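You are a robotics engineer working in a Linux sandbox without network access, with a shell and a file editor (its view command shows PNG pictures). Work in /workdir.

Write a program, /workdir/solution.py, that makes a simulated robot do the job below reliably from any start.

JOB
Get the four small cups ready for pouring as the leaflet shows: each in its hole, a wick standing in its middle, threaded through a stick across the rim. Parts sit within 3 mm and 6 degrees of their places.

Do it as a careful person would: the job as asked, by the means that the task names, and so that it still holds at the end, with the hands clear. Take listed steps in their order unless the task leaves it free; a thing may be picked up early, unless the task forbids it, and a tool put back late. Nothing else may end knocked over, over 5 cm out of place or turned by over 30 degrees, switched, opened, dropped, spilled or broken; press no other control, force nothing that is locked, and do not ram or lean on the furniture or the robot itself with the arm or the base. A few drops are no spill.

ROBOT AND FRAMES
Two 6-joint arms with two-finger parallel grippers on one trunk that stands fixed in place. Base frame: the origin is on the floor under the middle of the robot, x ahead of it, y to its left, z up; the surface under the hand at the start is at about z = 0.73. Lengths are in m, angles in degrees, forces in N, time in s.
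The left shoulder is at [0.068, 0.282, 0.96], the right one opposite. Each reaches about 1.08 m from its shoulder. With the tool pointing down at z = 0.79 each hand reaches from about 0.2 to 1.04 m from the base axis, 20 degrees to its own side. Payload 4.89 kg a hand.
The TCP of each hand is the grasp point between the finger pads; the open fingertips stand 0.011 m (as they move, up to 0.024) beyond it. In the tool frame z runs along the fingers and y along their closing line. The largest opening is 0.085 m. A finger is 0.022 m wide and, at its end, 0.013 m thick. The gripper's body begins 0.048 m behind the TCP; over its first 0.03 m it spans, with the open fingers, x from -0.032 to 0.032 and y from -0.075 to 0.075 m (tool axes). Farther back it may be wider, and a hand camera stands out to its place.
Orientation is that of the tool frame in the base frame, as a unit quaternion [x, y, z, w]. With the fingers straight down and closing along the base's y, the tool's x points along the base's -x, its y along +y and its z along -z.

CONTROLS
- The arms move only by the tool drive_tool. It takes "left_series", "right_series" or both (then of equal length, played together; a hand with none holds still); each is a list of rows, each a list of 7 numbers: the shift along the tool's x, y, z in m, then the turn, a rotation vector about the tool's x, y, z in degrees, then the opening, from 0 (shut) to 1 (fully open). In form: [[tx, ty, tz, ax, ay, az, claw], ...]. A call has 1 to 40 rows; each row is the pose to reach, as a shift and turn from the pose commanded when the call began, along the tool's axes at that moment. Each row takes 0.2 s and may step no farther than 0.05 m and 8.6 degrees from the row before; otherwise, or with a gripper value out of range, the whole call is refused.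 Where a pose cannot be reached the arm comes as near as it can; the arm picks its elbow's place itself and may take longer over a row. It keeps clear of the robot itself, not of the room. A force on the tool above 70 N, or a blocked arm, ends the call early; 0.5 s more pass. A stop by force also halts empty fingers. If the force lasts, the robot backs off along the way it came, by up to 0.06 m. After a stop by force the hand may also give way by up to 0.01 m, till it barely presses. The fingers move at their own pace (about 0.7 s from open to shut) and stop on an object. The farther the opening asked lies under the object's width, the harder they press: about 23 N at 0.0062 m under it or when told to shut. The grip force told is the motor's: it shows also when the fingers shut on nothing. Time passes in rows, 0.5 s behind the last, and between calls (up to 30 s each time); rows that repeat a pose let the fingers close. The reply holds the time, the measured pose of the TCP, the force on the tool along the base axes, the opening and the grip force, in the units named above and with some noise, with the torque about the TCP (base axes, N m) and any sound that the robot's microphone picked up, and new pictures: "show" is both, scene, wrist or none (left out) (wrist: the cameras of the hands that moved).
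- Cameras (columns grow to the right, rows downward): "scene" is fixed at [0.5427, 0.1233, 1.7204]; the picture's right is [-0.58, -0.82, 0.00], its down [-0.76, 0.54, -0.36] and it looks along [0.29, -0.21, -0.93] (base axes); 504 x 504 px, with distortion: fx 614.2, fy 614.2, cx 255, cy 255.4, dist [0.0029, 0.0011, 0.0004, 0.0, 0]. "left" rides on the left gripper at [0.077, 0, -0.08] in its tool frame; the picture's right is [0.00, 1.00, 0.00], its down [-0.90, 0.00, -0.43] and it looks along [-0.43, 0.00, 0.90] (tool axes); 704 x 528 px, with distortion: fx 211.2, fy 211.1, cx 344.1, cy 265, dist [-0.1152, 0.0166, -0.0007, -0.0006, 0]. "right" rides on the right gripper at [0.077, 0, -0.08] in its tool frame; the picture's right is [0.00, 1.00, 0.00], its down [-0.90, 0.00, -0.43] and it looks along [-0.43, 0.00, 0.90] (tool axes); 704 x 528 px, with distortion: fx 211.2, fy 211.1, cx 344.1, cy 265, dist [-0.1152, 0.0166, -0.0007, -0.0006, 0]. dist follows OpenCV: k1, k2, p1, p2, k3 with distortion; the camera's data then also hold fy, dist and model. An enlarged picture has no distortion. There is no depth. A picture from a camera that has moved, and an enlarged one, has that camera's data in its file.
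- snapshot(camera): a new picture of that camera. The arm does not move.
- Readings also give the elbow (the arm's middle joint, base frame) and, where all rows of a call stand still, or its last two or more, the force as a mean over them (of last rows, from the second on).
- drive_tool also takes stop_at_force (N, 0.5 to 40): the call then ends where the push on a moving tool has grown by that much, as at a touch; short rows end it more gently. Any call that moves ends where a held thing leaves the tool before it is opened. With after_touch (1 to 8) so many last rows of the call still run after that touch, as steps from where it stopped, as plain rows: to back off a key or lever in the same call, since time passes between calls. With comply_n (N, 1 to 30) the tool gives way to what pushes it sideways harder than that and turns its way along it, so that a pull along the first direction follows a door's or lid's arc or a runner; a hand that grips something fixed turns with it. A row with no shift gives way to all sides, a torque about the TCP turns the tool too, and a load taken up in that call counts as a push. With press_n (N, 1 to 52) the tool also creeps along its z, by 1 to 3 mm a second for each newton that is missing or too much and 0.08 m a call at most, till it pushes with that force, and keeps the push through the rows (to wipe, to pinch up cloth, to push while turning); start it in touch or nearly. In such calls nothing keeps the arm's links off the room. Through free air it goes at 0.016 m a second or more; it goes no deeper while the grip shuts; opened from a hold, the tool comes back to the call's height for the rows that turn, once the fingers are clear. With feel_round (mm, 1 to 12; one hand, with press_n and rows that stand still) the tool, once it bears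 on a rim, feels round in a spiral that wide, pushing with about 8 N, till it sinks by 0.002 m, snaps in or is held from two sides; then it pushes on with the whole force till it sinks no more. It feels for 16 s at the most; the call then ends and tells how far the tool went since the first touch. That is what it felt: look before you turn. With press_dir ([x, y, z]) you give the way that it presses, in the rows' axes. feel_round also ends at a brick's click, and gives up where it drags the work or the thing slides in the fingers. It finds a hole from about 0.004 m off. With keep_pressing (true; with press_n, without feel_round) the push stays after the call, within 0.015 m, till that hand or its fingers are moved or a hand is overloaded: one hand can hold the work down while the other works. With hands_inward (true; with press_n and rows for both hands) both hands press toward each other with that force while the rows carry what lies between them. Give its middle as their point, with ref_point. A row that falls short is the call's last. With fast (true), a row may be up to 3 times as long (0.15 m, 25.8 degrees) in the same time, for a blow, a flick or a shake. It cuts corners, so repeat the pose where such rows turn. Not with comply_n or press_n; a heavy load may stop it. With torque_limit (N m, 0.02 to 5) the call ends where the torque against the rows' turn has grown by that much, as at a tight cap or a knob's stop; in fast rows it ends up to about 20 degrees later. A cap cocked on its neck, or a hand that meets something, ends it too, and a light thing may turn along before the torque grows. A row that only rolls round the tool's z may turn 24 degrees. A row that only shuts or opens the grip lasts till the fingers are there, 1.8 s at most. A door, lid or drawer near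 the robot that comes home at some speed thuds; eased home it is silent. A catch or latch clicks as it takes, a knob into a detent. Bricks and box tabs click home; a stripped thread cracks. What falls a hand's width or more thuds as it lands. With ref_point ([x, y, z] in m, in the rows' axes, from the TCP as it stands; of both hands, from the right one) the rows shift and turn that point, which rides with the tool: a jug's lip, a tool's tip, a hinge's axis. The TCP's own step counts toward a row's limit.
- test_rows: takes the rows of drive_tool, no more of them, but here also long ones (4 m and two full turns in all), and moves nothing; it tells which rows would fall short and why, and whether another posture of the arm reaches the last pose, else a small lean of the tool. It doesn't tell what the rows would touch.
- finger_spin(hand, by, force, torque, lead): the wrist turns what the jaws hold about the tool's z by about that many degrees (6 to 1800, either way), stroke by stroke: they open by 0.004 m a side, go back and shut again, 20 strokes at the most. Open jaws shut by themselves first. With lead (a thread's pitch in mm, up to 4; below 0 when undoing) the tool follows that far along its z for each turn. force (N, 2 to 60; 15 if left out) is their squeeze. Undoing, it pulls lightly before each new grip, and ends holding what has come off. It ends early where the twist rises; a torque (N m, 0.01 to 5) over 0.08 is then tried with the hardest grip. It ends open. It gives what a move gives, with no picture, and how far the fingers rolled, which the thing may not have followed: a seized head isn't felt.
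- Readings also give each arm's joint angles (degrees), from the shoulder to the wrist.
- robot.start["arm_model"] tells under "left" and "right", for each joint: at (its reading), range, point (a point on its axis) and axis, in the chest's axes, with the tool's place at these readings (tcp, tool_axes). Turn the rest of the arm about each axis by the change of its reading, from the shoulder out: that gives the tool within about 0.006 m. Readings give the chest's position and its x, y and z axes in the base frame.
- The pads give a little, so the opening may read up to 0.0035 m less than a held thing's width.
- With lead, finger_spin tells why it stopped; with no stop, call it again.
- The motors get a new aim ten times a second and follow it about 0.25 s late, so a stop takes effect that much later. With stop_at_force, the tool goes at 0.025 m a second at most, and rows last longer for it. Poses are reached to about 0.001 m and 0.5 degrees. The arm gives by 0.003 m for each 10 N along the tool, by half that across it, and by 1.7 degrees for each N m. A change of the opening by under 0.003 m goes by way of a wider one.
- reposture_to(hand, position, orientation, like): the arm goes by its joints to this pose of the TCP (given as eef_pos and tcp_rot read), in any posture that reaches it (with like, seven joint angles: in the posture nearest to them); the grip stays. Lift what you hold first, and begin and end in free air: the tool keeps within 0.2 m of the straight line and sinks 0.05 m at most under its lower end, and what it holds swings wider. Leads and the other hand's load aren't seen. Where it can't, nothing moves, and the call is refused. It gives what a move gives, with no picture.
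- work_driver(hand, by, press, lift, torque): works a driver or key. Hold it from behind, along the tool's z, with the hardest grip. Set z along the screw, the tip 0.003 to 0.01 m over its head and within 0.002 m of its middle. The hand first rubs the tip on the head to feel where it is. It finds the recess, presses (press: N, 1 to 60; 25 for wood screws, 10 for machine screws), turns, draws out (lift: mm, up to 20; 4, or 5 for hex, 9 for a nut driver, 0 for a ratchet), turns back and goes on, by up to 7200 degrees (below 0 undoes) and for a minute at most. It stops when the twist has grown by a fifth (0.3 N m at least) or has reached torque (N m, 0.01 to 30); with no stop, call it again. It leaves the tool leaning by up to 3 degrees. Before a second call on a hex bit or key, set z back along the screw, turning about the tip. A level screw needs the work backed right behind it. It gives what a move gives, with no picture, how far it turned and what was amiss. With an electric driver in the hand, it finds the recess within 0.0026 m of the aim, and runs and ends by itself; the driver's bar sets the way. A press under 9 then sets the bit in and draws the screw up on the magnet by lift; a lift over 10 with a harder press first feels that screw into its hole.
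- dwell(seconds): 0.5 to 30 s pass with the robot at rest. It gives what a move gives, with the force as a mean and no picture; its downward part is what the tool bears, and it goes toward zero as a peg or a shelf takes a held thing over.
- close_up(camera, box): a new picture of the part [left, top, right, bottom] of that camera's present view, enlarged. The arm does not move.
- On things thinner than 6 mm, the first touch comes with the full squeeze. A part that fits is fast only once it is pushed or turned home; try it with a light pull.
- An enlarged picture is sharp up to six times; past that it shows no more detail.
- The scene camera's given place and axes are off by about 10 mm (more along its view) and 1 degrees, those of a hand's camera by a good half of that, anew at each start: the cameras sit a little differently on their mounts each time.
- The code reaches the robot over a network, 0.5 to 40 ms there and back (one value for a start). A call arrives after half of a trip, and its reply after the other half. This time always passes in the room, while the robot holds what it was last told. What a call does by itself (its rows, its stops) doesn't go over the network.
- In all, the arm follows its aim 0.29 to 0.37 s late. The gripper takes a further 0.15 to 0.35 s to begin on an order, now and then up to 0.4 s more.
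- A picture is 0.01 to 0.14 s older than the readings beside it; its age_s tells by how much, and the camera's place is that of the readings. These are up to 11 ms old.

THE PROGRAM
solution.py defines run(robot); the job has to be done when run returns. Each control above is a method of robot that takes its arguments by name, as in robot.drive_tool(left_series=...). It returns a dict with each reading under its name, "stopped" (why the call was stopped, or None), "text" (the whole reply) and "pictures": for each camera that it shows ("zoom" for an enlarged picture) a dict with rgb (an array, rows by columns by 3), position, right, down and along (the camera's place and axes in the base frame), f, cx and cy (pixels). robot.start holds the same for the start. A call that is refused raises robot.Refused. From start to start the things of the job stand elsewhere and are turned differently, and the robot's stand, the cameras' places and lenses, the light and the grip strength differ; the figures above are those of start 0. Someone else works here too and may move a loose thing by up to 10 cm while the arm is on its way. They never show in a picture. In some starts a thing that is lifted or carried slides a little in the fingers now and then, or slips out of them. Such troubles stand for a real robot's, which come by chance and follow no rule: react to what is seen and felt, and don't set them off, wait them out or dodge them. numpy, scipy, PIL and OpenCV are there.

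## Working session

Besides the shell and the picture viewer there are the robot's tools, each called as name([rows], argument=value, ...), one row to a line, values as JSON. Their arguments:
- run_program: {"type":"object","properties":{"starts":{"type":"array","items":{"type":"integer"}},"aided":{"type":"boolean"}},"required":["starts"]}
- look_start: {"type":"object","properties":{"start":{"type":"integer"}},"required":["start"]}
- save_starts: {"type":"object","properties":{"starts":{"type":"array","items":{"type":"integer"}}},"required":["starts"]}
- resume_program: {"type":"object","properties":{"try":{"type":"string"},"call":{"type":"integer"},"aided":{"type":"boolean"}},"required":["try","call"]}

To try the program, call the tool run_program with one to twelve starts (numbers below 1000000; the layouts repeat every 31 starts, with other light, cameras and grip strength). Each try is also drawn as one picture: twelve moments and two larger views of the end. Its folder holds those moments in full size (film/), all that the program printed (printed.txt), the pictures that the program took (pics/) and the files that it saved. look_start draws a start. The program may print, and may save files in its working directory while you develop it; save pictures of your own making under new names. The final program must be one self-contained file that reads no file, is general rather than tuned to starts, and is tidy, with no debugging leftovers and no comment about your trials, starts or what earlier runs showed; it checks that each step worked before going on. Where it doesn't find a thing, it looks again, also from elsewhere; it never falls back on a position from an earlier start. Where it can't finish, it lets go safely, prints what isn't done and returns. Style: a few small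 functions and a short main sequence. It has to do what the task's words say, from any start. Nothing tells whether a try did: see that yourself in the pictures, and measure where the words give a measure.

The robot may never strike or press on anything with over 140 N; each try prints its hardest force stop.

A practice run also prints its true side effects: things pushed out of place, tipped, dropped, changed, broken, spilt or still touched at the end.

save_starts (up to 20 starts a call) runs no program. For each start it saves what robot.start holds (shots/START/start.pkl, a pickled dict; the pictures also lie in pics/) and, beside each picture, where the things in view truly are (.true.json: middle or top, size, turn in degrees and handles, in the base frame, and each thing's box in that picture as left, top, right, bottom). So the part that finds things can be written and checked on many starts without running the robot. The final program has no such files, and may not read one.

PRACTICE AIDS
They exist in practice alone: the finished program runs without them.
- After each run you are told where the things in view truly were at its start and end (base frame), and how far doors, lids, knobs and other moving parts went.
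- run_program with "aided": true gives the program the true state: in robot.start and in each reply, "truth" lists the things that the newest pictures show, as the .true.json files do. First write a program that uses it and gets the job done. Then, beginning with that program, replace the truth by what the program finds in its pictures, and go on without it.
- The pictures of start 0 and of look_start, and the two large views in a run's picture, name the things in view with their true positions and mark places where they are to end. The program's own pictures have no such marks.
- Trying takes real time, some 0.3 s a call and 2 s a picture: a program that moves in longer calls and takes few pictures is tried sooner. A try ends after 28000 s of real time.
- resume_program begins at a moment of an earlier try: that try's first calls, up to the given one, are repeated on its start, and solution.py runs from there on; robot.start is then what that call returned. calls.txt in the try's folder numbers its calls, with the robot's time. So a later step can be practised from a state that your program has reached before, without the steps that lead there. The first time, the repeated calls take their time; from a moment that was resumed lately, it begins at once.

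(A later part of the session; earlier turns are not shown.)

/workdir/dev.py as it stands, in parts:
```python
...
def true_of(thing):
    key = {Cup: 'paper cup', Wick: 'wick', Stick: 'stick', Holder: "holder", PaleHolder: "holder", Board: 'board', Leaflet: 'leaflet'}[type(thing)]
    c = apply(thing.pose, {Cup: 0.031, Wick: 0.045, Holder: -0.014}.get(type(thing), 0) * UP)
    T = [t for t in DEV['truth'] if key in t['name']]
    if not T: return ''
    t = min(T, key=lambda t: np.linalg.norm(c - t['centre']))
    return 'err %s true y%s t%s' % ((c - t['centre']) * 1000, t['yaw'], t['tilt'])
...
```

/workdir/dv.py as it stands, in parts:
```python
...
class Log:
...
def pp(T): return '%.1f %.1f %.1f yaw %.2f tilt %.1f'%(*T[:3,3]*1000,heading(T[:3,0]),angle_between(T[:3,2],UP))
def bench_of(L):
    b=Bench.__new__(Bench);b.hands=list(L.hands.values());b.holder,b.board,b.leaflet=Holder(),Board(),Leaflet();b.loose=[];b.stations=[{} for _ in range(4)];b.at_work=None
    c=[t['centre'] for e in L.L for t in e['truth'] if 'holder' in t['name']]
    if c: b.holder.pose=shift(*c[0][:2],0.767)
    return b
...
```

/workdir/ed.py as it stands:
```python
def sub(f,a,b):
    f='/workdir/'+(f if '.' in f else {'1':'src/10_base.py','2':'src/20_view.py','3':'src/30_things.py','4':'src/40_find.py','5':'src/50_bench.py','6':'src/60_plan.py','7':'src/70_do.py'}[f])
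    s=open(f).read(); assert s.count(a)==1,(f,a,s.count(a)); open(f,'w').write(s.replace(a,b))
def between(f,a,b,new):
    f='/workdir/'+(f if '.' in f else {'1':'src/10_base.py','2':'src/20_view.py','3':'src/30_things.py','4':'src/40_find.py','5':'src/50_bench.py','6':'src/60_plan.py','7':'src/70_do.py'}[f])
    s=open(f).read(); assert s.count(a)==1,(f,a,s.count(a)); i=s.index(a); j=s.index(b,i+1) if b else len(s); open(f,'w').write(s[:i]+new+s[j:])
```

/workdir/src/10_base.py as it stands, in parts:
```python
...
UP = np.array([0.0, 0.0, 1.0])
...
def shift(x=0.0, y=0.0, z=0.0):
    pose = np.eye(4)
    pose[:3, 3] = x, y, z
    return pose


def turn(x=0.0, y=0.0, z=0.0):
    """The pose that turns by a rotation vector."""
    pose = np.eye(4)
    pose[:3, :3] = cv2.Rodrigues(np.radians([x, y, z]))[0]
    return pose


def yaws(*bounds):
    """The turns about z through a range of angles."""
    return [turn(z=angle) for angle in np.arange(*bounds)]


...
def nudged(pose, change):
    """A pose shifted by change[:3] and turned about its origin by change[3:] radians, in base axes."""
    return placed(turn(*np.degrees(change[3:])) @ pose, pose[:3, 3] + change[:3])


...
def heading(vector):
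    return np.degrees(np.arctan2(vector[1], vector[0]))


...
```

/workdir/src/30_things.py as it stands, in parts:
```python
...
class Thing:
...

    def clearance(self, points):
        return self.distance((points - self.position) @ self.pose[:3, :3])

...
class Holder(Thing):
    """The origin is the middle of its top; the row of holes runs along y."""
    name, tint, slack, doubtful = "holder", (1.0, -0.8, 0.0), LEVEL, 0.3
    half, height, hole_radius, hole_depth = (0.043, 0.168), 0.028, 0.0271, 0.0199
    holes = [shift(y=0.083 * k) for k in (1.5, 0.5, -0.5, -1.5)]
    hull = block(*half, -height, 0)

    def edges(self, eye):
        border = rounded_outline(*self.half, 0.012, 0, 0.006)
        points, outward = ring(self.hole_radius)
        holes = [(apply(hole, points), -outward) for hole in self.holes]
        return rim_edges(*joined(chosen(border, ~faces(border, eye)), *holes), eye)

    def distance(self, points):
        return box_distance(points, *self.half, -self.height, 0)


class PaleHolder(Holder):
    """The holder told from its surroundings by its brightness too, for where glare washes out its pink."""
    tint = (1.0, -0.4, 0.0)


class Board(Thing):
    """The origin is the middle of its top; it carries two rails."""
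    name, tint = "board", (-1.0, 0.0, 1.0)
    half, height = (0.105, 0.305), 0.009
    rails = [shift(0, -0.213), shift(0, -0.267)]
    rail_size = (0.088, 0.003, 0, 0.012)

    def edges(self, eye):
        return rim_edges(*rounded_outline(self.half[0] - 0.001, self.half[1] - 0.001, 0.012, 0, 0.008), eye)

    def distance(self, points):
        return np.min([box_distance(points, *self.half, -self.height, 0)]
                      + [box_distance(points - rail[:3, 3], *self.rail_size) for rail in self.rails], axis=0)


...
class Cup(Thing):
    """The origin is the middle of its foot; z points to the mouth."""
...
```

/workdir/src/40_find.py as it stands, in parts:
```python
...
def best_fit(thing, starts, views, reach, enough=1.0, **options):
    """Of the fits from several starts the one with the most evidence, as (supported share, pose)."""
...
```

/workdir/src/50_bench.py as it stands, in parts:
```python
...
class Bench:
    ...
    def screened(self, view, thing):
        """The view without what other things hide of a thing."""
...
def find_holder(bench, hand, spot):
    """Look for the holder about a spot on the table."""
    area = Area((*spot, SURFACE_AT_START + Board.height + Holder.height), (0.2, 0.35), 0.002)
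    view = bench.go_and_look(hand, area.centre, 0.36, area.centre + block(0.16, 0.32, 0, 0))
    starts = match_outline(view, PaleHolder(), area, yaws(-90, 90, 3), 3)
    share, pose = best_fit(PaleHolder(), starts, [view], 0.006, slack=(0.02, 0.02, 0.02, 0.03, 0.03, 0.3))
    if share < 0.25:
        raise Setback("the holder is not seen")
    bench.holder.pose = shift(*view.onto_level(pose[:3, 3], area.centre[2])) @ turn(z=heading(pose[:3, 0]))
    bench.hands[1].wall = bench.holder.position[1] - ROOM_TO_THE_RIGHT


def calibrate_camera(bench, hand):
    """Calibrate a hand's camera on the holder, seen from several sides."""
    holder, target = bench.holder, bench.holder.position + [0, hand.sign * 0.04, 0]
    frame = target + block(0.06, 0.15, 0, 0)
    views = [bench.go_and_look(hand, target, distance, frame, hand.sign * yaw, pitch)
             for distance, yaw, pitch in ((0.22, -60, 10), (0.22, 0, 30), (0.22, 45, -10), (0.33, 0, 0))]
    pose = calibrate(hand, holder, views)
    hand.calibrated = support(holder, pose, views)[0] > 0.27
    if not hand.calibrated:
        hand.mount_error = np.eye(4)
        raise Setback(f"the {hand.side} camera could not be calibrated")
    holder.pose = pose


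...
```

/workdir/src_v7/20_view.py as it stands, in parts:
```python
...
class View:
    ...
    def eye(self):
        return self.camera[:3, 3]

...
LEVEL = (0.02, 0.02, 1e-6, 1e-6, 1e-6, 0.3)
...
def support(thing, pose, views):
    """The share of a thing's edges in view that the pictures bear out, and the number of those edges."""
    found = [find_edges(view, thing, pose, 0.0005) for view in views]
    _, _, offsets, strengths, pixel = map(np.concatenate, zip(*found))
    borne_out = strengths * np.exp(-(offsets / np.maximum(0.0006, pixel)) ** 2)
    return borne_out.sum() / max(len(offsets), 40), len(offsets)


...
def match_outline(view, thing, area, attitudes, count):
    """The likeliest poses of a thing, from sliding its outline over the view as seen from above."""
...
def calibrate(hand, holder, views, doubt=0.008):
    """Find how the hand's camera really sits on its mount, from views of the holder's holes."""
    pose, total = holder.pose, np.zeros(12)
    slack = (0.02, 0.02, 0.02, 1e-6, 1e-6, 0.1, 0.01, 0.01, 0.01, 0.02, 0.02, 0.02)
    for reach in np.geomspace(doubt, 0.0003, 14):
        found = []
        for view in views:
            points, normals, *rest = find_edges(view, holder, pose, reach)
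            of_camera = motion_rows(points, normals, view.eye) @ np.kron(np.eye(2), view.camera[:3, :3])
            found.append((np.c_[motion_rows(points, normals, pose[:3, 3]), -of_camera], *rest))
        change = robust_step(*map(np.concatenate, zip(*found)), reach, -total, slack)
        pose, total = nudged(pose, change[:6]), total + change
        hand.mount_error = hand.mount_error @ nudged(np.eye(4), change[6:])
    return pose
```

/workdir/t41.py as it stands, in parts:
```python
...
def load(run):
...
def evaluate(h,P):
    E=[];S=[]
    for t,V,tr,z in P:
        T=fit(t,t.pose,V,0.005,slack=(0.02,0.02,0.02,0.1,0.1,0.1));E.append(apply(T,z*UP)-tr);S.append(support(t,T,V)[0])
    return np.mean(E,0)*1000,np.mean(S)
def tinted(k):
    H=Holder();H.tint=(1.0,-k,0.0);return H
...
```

```bash
cd /workdir; grep -n "holder" src/70_do.py src/60_plan.py; cat > t43.py <<'E'
from t41 import *
run=sys.argv[1];L=Log(run)
D,c=load(run);plain=Holder();plain.tint=None
b=bench_of(L)
for side,(h,V,P) in D.items():
    best=[]
    for k in(0.8,0):
        H=tinted(k);H.pose=shift(*c+[-0.003,0.003,0])@turn(z=0.5);h.mount_error=np.eye(4);T=calibrate(h,H,V);best.append((support(plain,T,V)[0],k,h.mount_error,T))
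    s,k,m,T=max(best,key=lambda x:x[0]);L.hands[side].mount_error=m;print(side,k,pp(T))
k=0;n=0
while k<len(L) and n<int(sys.argv[2]):
    e=L.L[k];F=[f for f in e.get('fits',[]) if f[0]=='Holder']
    if not F: k+=1;continue
    two=k+1<len(L) and any(np.array_equal(f[1],F[0][1]) for f in L.L[k+1].get('fits',[])) and L.L[k+1]['width']>0 and abs(L.L[k+1]['tool'][1,3]-e['tool'][1,3])>0.03
    V=L[k:k+1+two];k+=1+two;n+=1
    cups=[t for t in e['truth'] if 'paper cup' in t['name']]
    b.loose=[Cup('blue',shift(*np.array(t['centre'])-0.031*UP)) for t in cups]
    V=[b.screened(v,b.holder) for v in V];tr=[t['centre'] for t in e['truth'] if 'holder' in t['name']][0]
    T0=shift(*tr[:2],0.767);s='%3d %s %d  true any %.2f'%(V[0].index,e['side'][0],len(V),support(plain,T0,V)[0])
    for H in(tinted(.8),tinted(0)):
        sh,T=best_fit(H,[T0],V,0.003,slack=LEVEL)
        s+=' | %.2f any %.2f %5.1f %5.1f y%.1f'%(sh,support(plain,T,V)[0],*(T-T0)[:2,3]*1000,heading(T[:3,0]))
    print(s,flush=True)
E
export OMP_NUM_THREADS=1 OPENBLAS_NUM_THREADS=1; python3 t43.py 031_start1027 45
```

```text
src/70_do.py:38:    bench.withdraw(hand, UP if bench.holder.overlaps(thing.body) else out)
src/70_do.py:62:        base = bench.stations[index].get(Cup, bench.holder)
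src/60_plan.py:53:    """Whether a thing at a pose keeps a margin from the holder and from all other things."""
src/60_plan.py:56:               for other in [bench.holder, *bench.things] if other is not thing)
left 0 787.3 -2.8 766.9 yaw 0.07 tilt 0.0
right 0.8 786.5 -4.5 766.9 yaw 0.18 tilt 0.0
 50 r 1  true any 0.48 | 0.55 any 0.54   0.4   0.4 y0.4 | 0.48 any 0.55  -3.4  -0.5 y-1.9
 51 r 2  true any 0.66 | 0.49 any 0.69  -0.1   0.0 y0.1 | 0.61 any 0.70   0.1   0.1 y0.2
 57 l 1  true any 0.33 | 0.36 any 0.64   1.9   0.4 y0.4 | 0.51 any 0.67   1.7   0.3 y0.2
 58 l 2  true any 0.24 | 0.14 any 0.44   1.1   1.1 y0.2 | 0.38 any 0.46   0.9   1.2 y-0.0
 60 l 1  true any 0.44 | 0.35 any 0.56   0.0  -1.0 y0.2 | 0.46 any 0.51  -0.0   2.1 y0.2
 65 r 1  true any 0.55 | 0.46 any 0.66  -0.6   0.3 y0.2 | 0.53 any 0.56   2.4   0.6 y-2.1
 66 r 1  true any 0.46 | 0.36 any 0.61  -0.4   0.6 y0.2 | 0.47 any 0.54   2.6   0.7 y-2.2
 67 r 2  true any 0.59 | 0.53 any 0.68  -0.2   0.3 y0.1 | 0.58 any 0.68  -0.2   0.3 y0.2
 73 l 1  true any 0.50 | 0.40 any 0.50  -2.2   0.1 y1.6 | 0.63 any 0.67   1.5  -0.9 y-0.2
 74 l 1  true any 0.43 | 0.41 any 0.62   1.5   0.1 y-0.1 | 0.52 any 0.59   1.8  -1.1 y-0.3
 75 l 2  true any 0.70 | 0.50 any 0.68  -0.2   0.4 y0.1 | 0.65 any 0.69  -0.6   0.1 y0.2
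 79 r 1  true any 0.47 | 0.64 any 0.75  -0.7   0.6 y0.2 | 0.64 any 0.68   0.5   0.6 y0.2
 80 r 2  true any 0.57 | 0.70 any 0.85  -0.4   0.5 y0.2 | 0.87 any 0.87  -0.5   0.7 y0.2
 85 l 2  true any 0.67 | 0.41 any 0.61  -0.7   0.3 y0.2 | 0.61 any 0.63  -0.8   0.0 y0.2
 90 r 2  true any 0.50 | 0.68 any 0.85  -0.6   0.3 y0.2 | 0.90 any 0.87  -0.6   0.5 y0.2
 95 r 2  true any 0.58 | 0.73 any 0.83  -0.5   0.4 y0.2 | 0.87 any 0.85  -0.5   0.5 y0.2
100 l 2  true any 0.57 | 0.45 any 0.63  -0.1   0.0 y0.2 | 0.60 any 0.60  -0.2  -0.8 y0.2
105 l 2  true any 0.53 | 0.48 any 0.63   0.2   0.1 y0.2 | 0.57 any 0.62   0.1   0.7 y0.2
110 l 2  true any 0.53 | 0.39 any 0.63   0.1   0.5 y0.2 | 0.56 any 0.62  -0.0   0.7 y0.2
112 l 2  true any 0.53 | 0.41 any 0.72   0.5   0.5 y0.2 | 0.65 any 0.70   0.6   0.9 y0.2
114 l 2  true any 0.48 | 0.39 any 0.61   0.3   0.1 y0.2 | 0.56 any 0.61   0.2   0.7 y0.2
116 l 2  true any 0.54 | 0.35 any 0.58  -0.1   0.2 y0.2 | 0.57 any 0.58  -0.2  -0.9 y0.2
118 l 2  true any 0.68 | 0.38 any 0.65  -0.6   0.0 y0.2 | 0.62 any 0.65  -0.8  -0.0 y0.2
146 r 2  true any 0.62 | 0.67 any 0.70  -0.1   0.1 y0.1 | 0.71 any 0.74  -0.2   1.4 y0.2
150 l 1  true any 0.62 | 0.50 any 0.64   0.0  -0.4 y-0.8 | 0.59 any 0.68   1.8  -0.1 y-0.1
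151 l 1  true any 0.62 | 0.44 any 0.61  -0.1  -0.5 y-0.8 | 0.52 any 0.67   2.1  -0.0 y0.1
152 l 2  true any 0.65 | 0.36 any 0.73   0.3   0.4 y0.2 | 0.62 any 0.66   0.3   1.1 y0.2
157 l 2  true any 0.50 | 0.51 any 0.65   0.3   0.0 y0.2 | 0.62 any 0.65   0.5   0.9 y0.1
164 l 1  true any 0.34 | 0.35 any 0.57   1.9   0.1 y0.4 | 0.44 any 0.51   1.7  -0.5 y0.2
165 l 2  true any 0.55 | 0.44 any 0.62   0.1   0.5 y0.2 | 0.57 any 0.62  -0.0   0.7 y0.2
169 l 1  true any 0.34 | 0.34 any 0.54   2.1  -0.1 y0.7 | 0.37 any 0.51   1.9  -0.2 y0.4
170 l 2  true any 0.51 | 0.43 any 0.63   0.2   0.2 y0.2 | 0.58 any 0.62   0.2   1.3 y0.2
177 l 2  true any 0.60 | 0.52 any 0.69   0.4   0.1 y0.2 | 0.60 any 0.70   0.4   0.2 y0.2
184 l 1  true any 0.62 | 0.54 any 0.61   2.0  -0.3 y0.2 | 0.53 any 0.60   1.4  -0.2 y-0.1
185 l 1  true any 0.58 | 0.49 any 0.67   2.2  -0.2 y0.2 | 0.56 any 0.70   1.9  -0.1 y-0.0
186 l 2  true any 0.57 | 0.40 any 0.65   0.3   0.2 y0.1 | 0.58 any 0.62   0.5   0.9 y0.1
190 l 1  true any 0.58 | 0.47 any 0.65   2.1  -0.1 y0.2 | 0.51 any 0.65   1.7  -0.0 y-0.0
191 l 1  true any 0.60 | 0.55 any 0.69   2.1  -0.0 y0.1 | 0.57 any 0.71   1.6   0.0 y-0.1
192 l 2  true any 0.47 | 0.49 any 0.71   0.6   0.4 y0.2 | 0.67 any 0.70   0.8   0.6 y0.2
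196 l 1  true any 0.69 | 0.53 any 0.67   1.8  -0.1 y0.2 | 0.53 any 0.70   1.5   0.0 y0.0
197 l 1  true any 0.67 | 0.53 any 0.69   1.9   0.0 y0.1 | 0.57 any 0.69   1.6   0.1 y-0.0
198 l 2  true any 0.47 | 0.37 any 0.69   0.7   0.1 y0.2 | 0.67 any 0.72   0.8   0.5 y0.2
202 l 1  true any 0.64 | 0.48 any 0.70   2.5   0.0 y0.4 | 0.52 any 0.72   1.7   0.0 y0.0
203 l 2  true any 0.54 | 0.41 any 0.70   0.5   0.4 y0.2 | 0.61 any 0.68   0.5   0.7 y0.2
207 l 1  true any 0.61 | 0.51 any 0.64   1.8  -0.3 y0.1 | 0.51 any 0.63   1.8  -0.2 y0.1
```

```bash
cd /workdir; cat src/70_do.py
```

```text
# ---------------------------------------------------------------- handling

def approach(bench, hand, thing, tool, width):
    """Bring the fingers just short of a pose at a thing, and tell whether the thing has kept its place."""
    near, before = shift(*0.026 * way_out(tool)) @ tool, thing.body
    bench.travel(hand, bench.raised(tool, gripper_points(width)), width)
    if hand.feel_towards(near):
        raise Setback(f"the way to the {thing.name} is blocked")
    if not relocate(bench, thing, [hand.photograph(surroundings(before, 0.008))], LEVEL):
        raise Setback(f"the {thing.name} is not where it was")
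    thing.examined = thing.clearance(before).max() < 0.0028
    return thing.examined


def pick(bench, plan):
    """Grip a thing and lift it; tell whether it was still there to be gripped."""
    hand, thing, grip = plan.hand, plan.thing, plan.grip
    tool = plan.start @ grip.tool
    out = way_out(tool)
    if not approach(bench, hand, thing, tool, grip.opening):
        return False
    hand.settle(shift(*0.026 * out) @ tool, np.eye(4), 0.001)
    on_ground = bench.over_ground(apply(tool, hand.outline)) < 0.0015
    if hand.feel_towards(shift(*0.004 * out) @ tool) or (
            hand.feel_towards(shift(*-0.003 * on_ground * out) @ tool, 0.001) and hand.pose[2, 3] > tool[2, 3] + 0.002):
        raise Setback(f"the fingers met something beside the {thing.name}")
    hand.close_to(grip.squeeze, 10 if isinstance(thing, Cup) else 1)
    if not hand.pinches():
        hand.set_width(grip.opening)
        raise Setback(f"the fingers missed the {thing.name}")
    in_tool = inverse(hand.pose) @ plan.start
    hand.load, hand.load_in_tool, hand.grip = thing, shift(y=(inverse(grip.tool) - in_tool)[1, 3]) @ in_tool, grip
    if isinstance(thing, Stick):
        thing.anchor = shift(x=apply(grip.tool, fingertip(hand.width) * UP)[0])
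    bench.loose.remove(thing)
    bench.withdraw(hand, UP if bench.holder.overlaps(thing.body) else out)
    return True


def check_load(bench, hand, points=np.zeros((0, 3))):
    """Measure how the held thing sits in the fingers, in a view that also takes in the points."""
    thing = hand.load
    thing.pose = hand.pose @ hand.load_in_tool
    if isinstance(thing, Cup):
        thing.narrowing = np.clip(hand.width / thing.firm_width, 0.935, 1.0)
    view = hand.photograph(np.r_[surroundings(thing.body, 0.008), points])
    if not (relocate(bench, thing, [view], thing.held_slack, thing.jolted) and hand.pinches()):
        raise Setback(f"the {thing.name} is not in the fingers as it was")
    hand.load_in_tool = inverse(view.tool) @ thing.pose
    hand.grip = hand.grip._replace(tool=inverse(hand.load_in_tool))
    return view


def aim(bench, hand, goal, index):
    """Measure the held thing and, at a station, its place in one view; gives the tool's pose for the goal."""
    thing = hand.load
    if index is None or isinstance(thing, Stick):
        check_load(bench, hand)
    else:
        base = bench.stations[index].get(Cup, bench.holder)
        view = check_load(bench, hand, apply(bench.place_for(Cup, index), block(0.04, 0.05, 0.02, 0.02)))
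        relocate(bench, base, [view], UPRIGHT)
        goal = placed(goal, bench.place_for(type(thing), index)[:3, 3])
    tool = goal @ hand.grip.tool
    if isinstance(thing, Stick):
        overhang = apply(goal, Stick.hull)[:, 2].min() - apply(tool, hand.outline)[:, 2].min()
        tool = shift(z=overhang + 0.0005) @ tool
    elif bench.room(tool, hand.grip.opening, [thing]) <= 0:
        raise Setback(f"the {thing.name} has slid too far in the fingers")
    return tool


def hover(bench, hand, goal, index):
    """Bring the held thing over its goal until it is seen to hang right; gives the tool's pose for the goal."""
    tool = goal @ hand.grip.tool
    for _ in range(4):
        if hand.feel_towards(shift(z=hand.load.stops[0]) @ tool):
            raise Setback(f"the way down for the {hand.load.name} is blocked")
        tool = aim(bench, hand, goal, index)
        if np.abs(rotation_vector(inverse(hand.pose) @ tool)).max() < 2 and apart(hand.pose, tool) < 0.003:
            return tool
    raise Setback(f"the {hand.load.name} does not keep still in the fingers")


def put(bench, hand, goal, index=None):
    """Set the held thing down at a goal, which may be its place at a station; where it catches, try a little aside."""
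    thing = hand.load
    entry, last_stop, deepest = (shift(z=height) for height in thing.stops)
    check_load(bench, hand)
    centring = np.eye(4)
    if isinstance(thing, Stick) and index is not None:
        wick, (yaw, lean) = bench.stations[index][Wick], yaw_and_lean(goal @ hand.grip.tool)
        if not relocate(bench, wick, look_closely(bench, hand, wick.body, yaw, max(-lean[1], 0)), wick.slack):
            raise Setback("a wick no longer stands in its cup")
        goal = placed(goal, bench.place_for(Stick, index)[:3, 3])
        inward = (bench.place_for(Cup, index) - goal)[:2, 3]
        centring = shift(*unit(inward) * min(np.linalg.norm(inward), 0.0008))
    bench.travel(hand, bench.raised(entry @ goal @ hand.grip.tool, hand.outline, UP))
    for aside in thing.tries:
        tool = shift(*aside * goal[:3, 0]) @ hover(bench, hand, goal, index)
        if not hand.feel_towards(last_stop @ tool):
            hand.settle(last_stop @ tool, hand.load_in_tool, 0.0005)
            hand.feel_towards(deepest @ centring @ tool, 0.0015)
        if hand.pose[2, 3] < tool[2, 3] + 0.012:
            return release(bench, hand)
        hand.move(placed(hand.pose, np.r_[hand.pose[:2, 3], (entry @ tool)[2, 3]]))
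    raise Setback(f"the {thing.name} does not go into its place")


def release(bench, hand):
    thing, hand.load = hand.load, None
    thing.pose, thing.examined = hand.pose @ hand.load_in_tool, False
    thing.narrowing, thing.anchor = 1.0, np.eye(4)
    bench.loose.append(thing)
    hand.set_width(hand.grip.opening)
    bench.withdraw(hand)


def carry(bench, plan):
    """Take a thing to its goal, and look how it sits if that is at a station."""
    try:
        if not pick(bench, plan):
            return
        put(bench, plan.hand, plan.goal, plan.station)
    except Setback:
        bench.failed_grips.append(plan.grip)
        raise
    if plan.station is not None and not inspect(bench, plan.hand, plan.station):
        raise Setback("a thing is gone from its station")


def drag(bench, plan):
    """Press a stick down with the fingertips, draw it along, and see how far it has come."""
    hand, stick = plan.hand, plan.thing
    if not approach(bench, hand, stick, plan.start, plan.grip.opening):
        return
    if not hand.feel_towards(shift(z=-0.004) @ plan.start, 0.002):
        raise Setback("the fingertips missed the stick")
    end = shift(z=(hand.commanded - plan.start)[2, 3]) @ plan.end
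    hand.follow([end], 0.0013, press_n=4.0, press_dir=(-hand.commanded[2, :3]).tolist())
    bench.withdraw(hand)
    stick.drags += 1
    offsets = [at[:3, 3] - plan.way[0][:3, 3] for at in plan.way[::2]]
    examine(bench, hand, stick, plan.way + [shift(*offset[:2]) @ stick.pose for offset in offsets])


def set_down(bench, hand):
    """Lower what a hand holds until it touches: in a free place where it can rest, or else before the board."""
    thing = hand.load
    thing.pose = hand.pose @ hand.load_in_tool
    poses = (stance(bench, hand, thing, rest, hand.grip)[1] for rest in resting_places(bench, thing))
    tool = next((pose @ hand.grip.tool for pose in poses if pose is not None),
                bench.board.pose @ shift(-0.14, 0.1 * hand.sign, 0.02) @ tool_frame())
    bench.travel(hand, bench.raised(tool, hand.outline, UP))
    hand.feel_towards(shift(z=-0.005) @ tool)
    release(bench, hand)


def let_go(bench):
    """Bring the hands into free air, after setting down what they hold."""
    for hand in bench.hands:
        bench.withdraw(hand, UP if hand.load else None)
        if hand.load is not None and hand.pinches():
            set_down(bench, hand)
        elif hand.load is not None:
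            hand.load = None
            hand.set_width(hand.grip.opening)


# ---------------------------------------------------------------- the job

MOST_SETBACKS_IN_A_ROW, MOST_MOVES = 10, 250


def advance(bench, kind):
    """Make one move towards placing the things of a kind."""
    plan = next_plan(bench, kind)
    if plan is None:
        raise Setback(f"no {kind.__name__.lower()} is found that can be taken")
    if not plan.thing.examined:
        examine(bench, plan.hand, plan.thing)
    elif isinstance(plan, Drag):
        drag(bench, plan)
    else:
        carry(bench, plan)


def work(bench):
    """Place all cups, then all wicks, then all sticks, until a last look finds every station right."""
    setbacks, most_settled, informed = 0, 0, False
    for _ in range(MOST_MOVES):
        try:
            if not informed:
                let_go(bench)
                survey(bench)
                informed = True
            if not bench.lacking(Stick) and not all(inspect(bench, bench.at_work, k) for k in range(len(CUP_ORDER))):
                raise Setback("a thing is gone from its station")
            kind = next((kind for kind in KINDS if bench.lacking(kind)), None)
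            if kind is None:
                return
            if sum(map(len, bench.stations)) > most_settled:
                setbacks, most_settled = 0, sum(map(len, bench.stations))
            advance(bench, kind)
        except Setback as setback:
            setbacks, informed = setbacks + 1, False
            if setbacks > MOST_SETBACKS_IN_A_ROW:
                raise
            print(f"Looking again: {setback}.")
    raise Setback("too many moves were needed")


def finish(bench):
    """Let go, take the hands away and tell what is not done."""
    for step in (let_go, *(functools.partial(Bench.park, hand=hand) for hand in bench.hands)):
        try:
            step(bench)
        except Setback as setback:
            print(f"While clearing the hands: {setback}.")
    for colour, station in zip(CUP_ORDER, bench.stations):
        for kind in KINDS:
            if kind not in station:
                print(f"Not done: the {kind.__name__.lower()} at the {colour} cup's hole.")


def run(robot):
    bench = Bench(robot)
    try:
        get_bearings(bench)
        work(bench)
    except Setback as setback:
        print(f"Giving up: {setback}.")
    finish(bench)
```

```bash
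cd /workdir; cat > t44.py <<'E'
from t41 import *
plain=Holder();plain.tint=None
for run in sorted(f[:-4] for f in os.listdir('cal'))[int(sys.argv[1])::2]:
    D,c=load(run)
    if c is None: continue
    for side,(h,V,P) in D.items():
        s=f'{run:14s} {side[0]}';R=[]
        for k in(0.8,0):
            H=tinted(k);H.pose=shift(*c+[-0.003,0.003,0])@turn(z=0.5);h.mount_error=np.eye(4)
            T=calibrate(h,H,V);e,sh=evaluate(h,P) if P else (np.zeros(3),0);a=support(plain,T,V)[0];R.append((a,k,np.linalg.norm(e)))
            s+=' | %.3f %5.1f %4.1f %4.1f'%(a,*e)
        s+='  -> k%.1f err %.1f   wrong:'%max(R)[1:]
        for off in((0,0.083),(0,-0.083),(0.03,0.04)):
            A=[]
            for k in(0.8,0):
                H=tinted(k);H.pose=shift(*c+[*off,0]);h.mount_error=np.eye(4);T=calibrate(h,H,V);A.append(support(plain,T,V)[0])
            s+=' %.2f'%max(A)
        print(s,flush=True)
E
export OMP_NUM_THREADS=1 OPENBLAS_NUM_THREADS=1; (python3 t44.py 0 > a0.txt & python3 t44.py 1 > a1.txt; wait); sort a0.txt a1.txt
```

```text
025_start73    l | 0.579   0.2 -0.1 -0.1 | 0.571   0.3 -0.0  0.6  -> k0.8 err 0.2   wrong: 0.48 0.52 0.18
025_start73    r | 0.614   0.0  0.0  0.0 | 0.614   0.0  0.0  0.0  -> k0.0 err 0.0   wrong: 0.57 0.48 0.19
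025_start80    l | 0.599   0.0  0.2 -0.4 | 0.509   1.2 -0.3  4.8  -> k0.8 err 0.4   wrong: 0.48 0.52 0.14
025_start80    r | 0.603   0.3  0.1  0.2 | 0.605   0.4 -0.1  0.3  -> k0.0 err 0.5   wrong: 0.59 0.48 0.13
025_start82    l | 0.470  -0.1  0.3 -1.0 | 0.441  -1.1  0.0  1.4  -> k0.8 err 1.0   wrong: 0.37 0.44 0.12
025_start82    r | 0.556   0.1  0.3 -0.1 | 0.484   1.4  1.0  6.1  -> k0.8 err 0.4   wrong: 0.50 0.44 0.13
025_start92    l | 0.643   0.2  0.3 -0.5 | 0.637   0.4  0.4  0.1  -> k0.8 err 0.6   wrong: 0.54 0.57 0.13
025_start92    r | 0.537   0.1  1.0  0.4 | 0.507   1.0  1.3  3.4  -> k0.8 err 1.1   wrong: 0.51 0.43 0.18
026_start104   l | 0.616  -0.3  0.5 -0.1 | 0.626  -0.1  0.6  0.4  -> k0.0 err 0.7   wrong: 0.52 0.57 0.13
026_start104   r | 0.632  -0.6  0.1  0.2 | 0.622  -0.3  0.2  0.5  -> k0.8 err 0.6   wrong: 0.59 0.50 0.16
026_start38    l | 0.525   0.1  0.2 -0.9 | 0.462  -0.9  0.4  1.8  -> k0.8 err 0.9   wrong: 0.43 0.45 0.15
026_start38    r | 0.579  -0.1  0.5  0.3 | 0.530   1.1  0.6  3.5  -> k0.8 err 0.6   wrong: 0.54 0.47 0.17
026_start40    l | 0.658   0.4 -0.0 -1.1 | 0.648   0.7  0.0 -0.6  -> k0.8 err 1.2   wrong: 0.53 0.58 0.13
026_start40    r | 0.648   0.1  0.2  0.1 | 0.649   0.1  0.3  0.3  -> k0.0 err 0.4   wrong: 0.60 0.52 0.20
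026_start50    l | 0.685   0.3  0.2  0.5 | 0.683   0.4  0.2  0.8  -> k0.8 err 0.6   wrong: 0.56 0.63 0.17
026_start50    r | 0.692   0.1 -0.4  0.3 | 0.689   0.2 -0.4  0.6  -> k0.8 err 0.5   wrong: 0.65 0.57 0.19
027_start104   l | 0.620  -0.4  0.6  0.3 | 0.624  -0.1  0.7  0.9  -> k0.0 err 1.1   wrong: 0.51 0.57 0.12
027_start104   r | 0.633  -0.3  0.4  0.0 | 0.620  -0.0  0.4  0.3  -> k0.8 err 0.5   wrong: 0.58 0.50 0.16
027_start44    l | 0.693  -0.1  0.2  0.4 | 0.694  -0.1  0.2  0.4  -> k0.0 err 0.5   wrong: 0.58 0.64 0.14
027_start44    r | 0.533   0.1  0.4  0.9 | 0.534   0.1  0.3  0.9  -> k0.0 err 0.9   wrong: 0.49 0.41 0.14
027_start46    l | 0.593   0.0 -0.3  0.1 | 0.599   0.2 -0.4  0.4  -> k0.0 err 0.6   wrong: 0.48 0.56 0.16
027_start46    r | 0.676  -0.3 -0.5 -0.5 | 0.682  -0.2 -0.4 -0.3  -> k0.0 err 0.6   wrong: 0.63 0.54 0.19
027_start47    l | 0.659  -0.1 -0.1 -0.0 | 0.646   0.2 -0.0  0.5  -> k0.8 err 0.2   wrong: 0.55 0.59 0.17
027_start47    r | 0.593  -0.3 -0.1 -0.4 | 0.527   0.8  0.6  4.5  -> k0.8 err 0.5   wrong: 0.59 0.46 0.15
027_start56    l | 0.667   0.4  0.1 -0.1 | 0.665   0.6  0.1  0.4  -> k0.8 err 0.4   wrong: 0.54 0.61 0.19
027_start56    r | 0.620   0.3  0.5  0.0 | 0.613   0.5  0.5  0.3  -> k0.8 err 0.6   wrong: 0.56 0.48 0.14
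027_start57    l | 0.668  -0.0  0.2 -0.2 | 0.637  -0.9  0.0 -0.8  -> k0.8 err 0.3   wrong: 0.56 0.59 0.18
027_start57    r | 0.585   0.0  0.0  0.0 | 0.526   0.0  0.0  0.0  -> k0.8 err 0.0   wrong: 0.55 0.46 0.18
028_start39    l | 0.599   0.1  0.0 -0.4 | 0.586   0.5  0.1  0.4  -> k0.8 err 0.4   wrong: 0.50 0.53 0.14
028_start39    r | 0.557   0.2 -0.1  0.2 | 0.557   0.4 -0.0  0.5  -> k0.8 err 0.3   wrong: 0.51 0.42 0.18
028_start52    l | 0.639   0.2  0.3 -0.1 | 0.636  -0.4  0.2 -1.1  -> k0.8 err 0.4   wrong: 0.53 0.58 0.18
028_start52    r | 0.522  -0.1  0.6 -0.0 | 0.467   1.3  0.9  5.6  -> k0.8 err 0.6   wrong: 0.49 0.38 0.18
028_start54    l | 0.650   0.2 -0.0 -0.4 | 0.671   0.5 -0.0 -0.2  -> k0.0 err 0.5   wrong: 0.52 0.59 0.12
028_start54    r | 0.524   0.3 -0.2  0.1 | 0.465   0.2  0.1  2.3  -> k0.8 err 0.3   wrong: 0.47 0.39 0.13
028_start55    l | 0.713  -0.2  0.3 -0.7 | 0.705  -0.2  0.4 -0.5  -> k0.8 err 0.8   wrong: 0.60 0.65 0.16
028_start55    r | 0.683  -0.1  0.5  0.5 | 0.678   0.1  0.5  0.8  -> k0.8 err 0.7   wrong: 0.62 0.56 0.16
028_start58    l | 0.672   0.1  0.4  0.6 | 0.647  -0.4  0.3 -0.0  -> k0.8 err 0.8   wrong: 0.53 0.60 0.13
028_start58    r | 0.711  -0.2  0.2  0.3 | 0.696  -0.1  0.2  0.7  -> k0.8 err 0.5   wrong: 0.67 0.59 0.17
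028_start59    l | 0.610   0.3  0.2  0.4 | 0.605   0.3  0.3  0.4  -> k0.8 err 0.5   wrong: 0.49 0.54 0.25
028_start59    r | 0.486   0.1 -0.3 -0.3 | 0.449   1.1  0.3  4.9  -> k0.8 err 0.5   wrong: 0.48 0.38 0.15
028_start62    l | 0.573   0.0 -0.1 -0.3 | 0.577   0.2 -0.0 -0.1  -> k0.0 err 0.2   wrong: 0.47 0.52 0.13
028_start62    r | 0.566  -0.1 -0.3  0.2 | 0.570   0.1 -0.4  0.3  -> k0.0 err 0.5   wrong: 0.53 0.44 0.16
028_start63    l | 0.646   0.4  0.1 -0.3 | 0.644   0.7  0.1  0.3  -> k0.8 err 0.5   wrong: 0.54 0.59 0.10
028_start63    r | 0.658  -0.1  0.0  0.2 | 0.653  -0.1  0.0  0.4  -> k0.8 err 0.2   wrong: 0.60 0.52 0.18
030_start1016  l | 0.547   0.0  0.0  0.0 | 0.474   0.0  0.0  0.0  -> k0.8 err 0.0   wrong: 0.43 0.48 0.14
030_start1016  r | 0.502   0.0  0.0  0.0 | 0.487   0.0  0.0  0.0  -> k0.8 err 0.0   wrong: 0.45 0.40 0.20
030_start38    l | 0.519   0.0  0.0  0.0 | 0.470   0.0  0.0  0.0  -> k0.8 err 0.0   wrong: 0.42 0.44 0.15
030_start38    r | 0.572   0.0  0.0  0.0 | 0.589   0.0  0.0  0.0  -> k0.0 err 0.0   wrong: 0.53 0.48 0.18
030_start52    l | 0.645   0.0  0.0  0.0 | 0.657   0.0  0.0  0.0  -> k0.0 err 0.0   wrong: 0.54 0.59 0.19
030_start52    r | 0.538   0.0  0.0  0.0 | 0.480   0.0  0.0  0.0  -> k0.8 err 0.0   wrong: 0.50 0.41 0.17
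030_start82    l | 0.493   0.0  0.0  0.0 | 0.451   0.0  0.0  0.0  -> k0.8 err 0.0   wrong: 0.39 0.45 0.11
030_start82    r | 0.553   0.0  0.0  0.0 | 0.480   0.0  0.0  0.0  -> k0.8 err 0.0   wrong: 0.51 0.43 0.12
031_start1014  l | 0.584  -0.0  0.0  0.4 | 0.606   0.4  0.1  0.6  -> k0.0 err 0.7   wrong: 0.45 0.52 0.13
031_start1014  r | 0.603  -0.2 -0.8 -0.1 | 0.592  -0.1 -0.7  0.1  -> k0.8 err 0.8   wrong: 0.54 0.48 0.19
031_start1024  l | 0.552   0.1  0.1  0.2 | 0.544   0.6  0.1  0.3  -> k0.8 err 0.3   wrong: 0.45 0.49 0.15
031_start1024  r | 0.626  -0.2  0.4 -0.4 | 0.540  -0.2  0.3  1.1  -> k0.8 err 0.6   wrong: 0.59 0.50 0.15
031_start1025  l | 0.679   0.1  0.6 -0.3 | 0.666  -0.1  0.6 -0.5  -> k0.8 err 0.7   wrong: 0.55 0.62 0.13
031_start1025  r | 0.669  -0.2  0.2 -0.1 | 0.653  -0.1  0.2  0.1  -> k0.8 err 0.3   wrong: 0.62 0.54 0.20
031_start1026  l | 0.593  -0.1  0.2  0.4 | 0.567  -1.1  0.2 -1.1  -> k0.8 err 0.4   wrong: 0.48 0.53 0.12
031_start1026  r | 0.520   0.0  0.9  0.8 | 0.490   1.2  0.9  4.1  -> k0.8 err 1.2   wrong: 0.49 0.41 0.18
031_start1027  l | 0.409  -0.4  1.1  3.4 | 0.464  -0.2  0.2  1.0  -> k0.0 err 1.0   wrong: 0.38 0.38 0.14
031_start1027  r | 0.581   0.1  0.3 -0.3 | 0.579   0.2  0.2 -0.6  -> k0.8 err 0.4   wrong: 0.53 0.46 0.18
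031_start1028  l | 0.638   0.2  0.1 -0.1 | 0.633   0.0  0.2 -0.0  -> k0.8 err 0.2   wrong: 0.53 0.55 0.16
031_start1028  r | 0.609  -0.0  0.0  0.1 | 0.605  -0.1 -0.1 -0.2  -> k0.8 err 0.1   wrong: 0.57 0.46 0.17
031_start1029  l | 0.602   0.0  0.5 -0.2 | 0.584   0.4  0.5  1.1  -> k0.8 err 0.5   wrong: 0.47 0.53 0.12
031_start1029  r | 0.599  -0.0  0.3  0.2 | 0.601  -0.0  0.3  0.1  -> k0.0 err 0.3   wrong: 0.54 0.46 0.19
031_start52    l | 0.640   0.2  0.1  0.5 | 0.657   0.4  0.1  0.4  -> k0.0 err 0.6   wrong: 0.54 0.58 0.17
031_start52    r | 0.539  -0.3  0.5 -0.2 | 0.481   1.5  0.3  4.2  -> k0.8 err 0.6   wrong: 0.49 0.41 0.17
```

```bash
cd /workdir; cp -r src src_v8; grep -n "PaleHolder\|LitStick" src/*.py dev.py; cat > e1.py <<'E'
from ed import *
sub('2','''    """Find how the hand's camera really sits on its mount, from views of the holder's holes."""
    pose, total = holder.pose, np.zeros(12)
''','''    """Find how the hand's camera really sits on its mount, from views of the holder's holes.

    Gives the share of the holder's edges that are borne out in any colour, the mount's error and the holder's pose.
    """
    pose, total, hand.mount_error = holder.pose, np.zeros(12), np.eye(4)
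''')
sub('2','''nudged(np.eye(4), change[6:])
    return pose
''','''nudged(np.eye(4), change[6:])
    return support(holder.tinted(None), pose, views)[0], hand.mount_error, pose
''')
sub('3','''    def clearance(self, points):
        return self.distance((points''','''    def tinted(self, tint):
        other = copy.copy(self)
        other.tint = tint
        return other

    def clearance(self, points):
        return self.distance((points''')
between('3','class PaleHolder(Holder):','class Board(Thing):','')
sub('3','''    """The origin is the middle of its top; the row of holes runs along y."""
    name, tint, slack, doubtful = "holder", (1.0, -0.8, 0.0), LEVEL, 0.3
''','''    """The origin is the middle of its top; the row of holes runs along y. Glare turns its pink pale or white."""
    name, slack, doubtful = "holder", LEVEL, 0.3
    tint, pale, white = (1.0, -0.8, 0.0), (1.0, -0.4, 0.0), (1.0, 0.0, 0.0)
''')
sub('5','''    starts = match_outline(view, PaleHolder(), area, yaws(-90, 90, 3), 3)
    share, pose = best_fit(PaleHolder(), starts, [view], 0.006, slack=(0.02, 0.02, 0.02, 0.03, 0.03, 0.3))
''','''    model = Holder().tinted(Holder.pale)
    starts = match_outline(view, model, area, yaws(-90, 90, 3), 3)
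    share, pose = best_fit(model, starts, [view], 0.006, slack=(0.02, 0.02, 0.02, 0.03, 0.03, 0.3))
''')
sub('5','''    pose = calibrate(hand, holder, views)
    hand.calibrated = support(holder, pose, views)[0] > 0.27
''','''    results = [calibrate(hand, holder.tinted(tint), views) for tint in (holder.tint, holder.white)]
    share, hand.mount_error, pose = max(results, key=lambda result: result[0])
    hand.calibrated = share > 0.33
''')
E
python3 e1.py; sed -i 's/ PaleHolder: "holder",//; s/^traced(.calibrate.*/traced("calibrate", after=lambda r, h, H, V, *a: print("  cal", h.side, H.tint[1], pp(r[2]), "%.2f" % r[0], h.mount_error[:3, 3] * 1000, rotation_vector(h.mount_error)))/' dev.py; diff -r src_v8 src; grep -n "def find_level" -A14 src/40_find.py
```

```text
src/30_things.py:143:class PaleHolder(Holder):
src/30_things.py:314:class LitStick(Stick):
src/40_find.py:81:            for guess in match_outline(view, LitStick(), area.raised(rise), attitudes, 5):
src/40_find.py:82:                found += check_guess(bench, LitStick(), guess, view, views, found, (0.0, -spread, spread))
src/50_bench.py:138:    starts = match_outline(view, PaleHolder(), area, yaws(-90, 90, 3), 3)
src/50_bench.py:139:    share, pose = best_fit(PaleHolder(), starts, [view], 0.006, slack=(0.02, 0.02, 0.02, 0.03, 0.03, 0.3))
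dev.py:11:    key = {Cup: 'paper cup', Wick: 'wick', Stick: 'stick', Holder: "holder", PaleHolder: "holder", Board: 'board', Leaflet: 'leaflet'}[type(thing)]
diff -r src_v8/20_view.py src/20_view.py
202,203c202,206
<     """Find how the hand's camera really sits on its mount, from views of the holder's holes."""
<     pose, total = holder.pose, np.zeros(12)
---
>     """Find how the hand's camera really sits on its mount, from views of the holder's holes.
> 
>     Gives the share of the holder's edges that are borne out in any colour, the mount's error and the holder's pose.
>     """
>     pose, total, hand.mount_error = holder.pose, np.zeros(12), np.eye(4)
214c217
<     return pose
---
>     return support(holder.tinted(None), pose, views)[0], hand.mount_error, pose
diff -r src_v8/30_things.py src/30_things.py
116a117,121
>     def tinted(self, tint):
>         other = copy.copy(self)
>         other.tint = tint
>         return other
> 
127,128c132,134
<     """The origin is the middle of its top; the row of holes runs along y."""
<     name, tint, slack, doubtful = "holder", (1.0, -0.8, 0.0), LEVEL, 0.3
---
>     """The origin is the middle of its top; the row of holes runs along y. Glare turns its pink pale or white."""
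>     name, slack, doubtful = "holder", LEVEL, 0.3
>     tint, pale, white = (1.0, -0.8, 0.0), (1.0, -0.4, 0.0), (1.0, 0.0, 0.0)
141,145d146
< 
< 
< class PaleHolder(Holder):
<     """The holder told from its surroundings by its brightness too, for where glare washes out its pink."""
<     tint = (1.0, -0.4, 0.0)
diff -r src_v8/50_bench.py src/50_bench.py
138,139c138,140
<     starts = match_outline(view, PaleHolder(), area, yaws(-90, 90, 3), 3)
<     share, pose = best_fit(PaleHolder(), starts, [view], 0.006, slack=(0.02, 0.02, 0.02, 0.03, 0.03, 0.3))
---
>     model = Holder().tinted(Holder.pale)
>     starts = match_outline(view, model, area, yaws(-90, 90, 3), 3)
>     share, pose = best_fit(model, starts, [view], 0.006, slack=(0.02, 0.02, 0.02, 0.03, 0.03, 0.3))
152,153c153,155
<     pose = calibrate(hand, holder, views)
<     hand.calibrated = support(holder, pose, views)[0] > 0.27
---
>     results = [calibrate(hand, holder.tinted(tint), views) for tint in (holder.tint, holder.white)]
>     share, hand.mount_error, pose = max(results, key=lambda result: result[0])
>     hand.calibrated = share > 0.33
144:def find_level(thing, lookouts, views, area):
145-    """The best supported pose of a big thing that stands level in an area, as (support, pose)."""
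146-    starts = [pose for view in lookouts for pose in match_outline(view, thing, area, yaws(-45, 46, 2), 2)]
147-    return best_fit(thing, starts + [thing.pose] * (thing.pose is not None), views, 0.004, slack=LEVEL)
```

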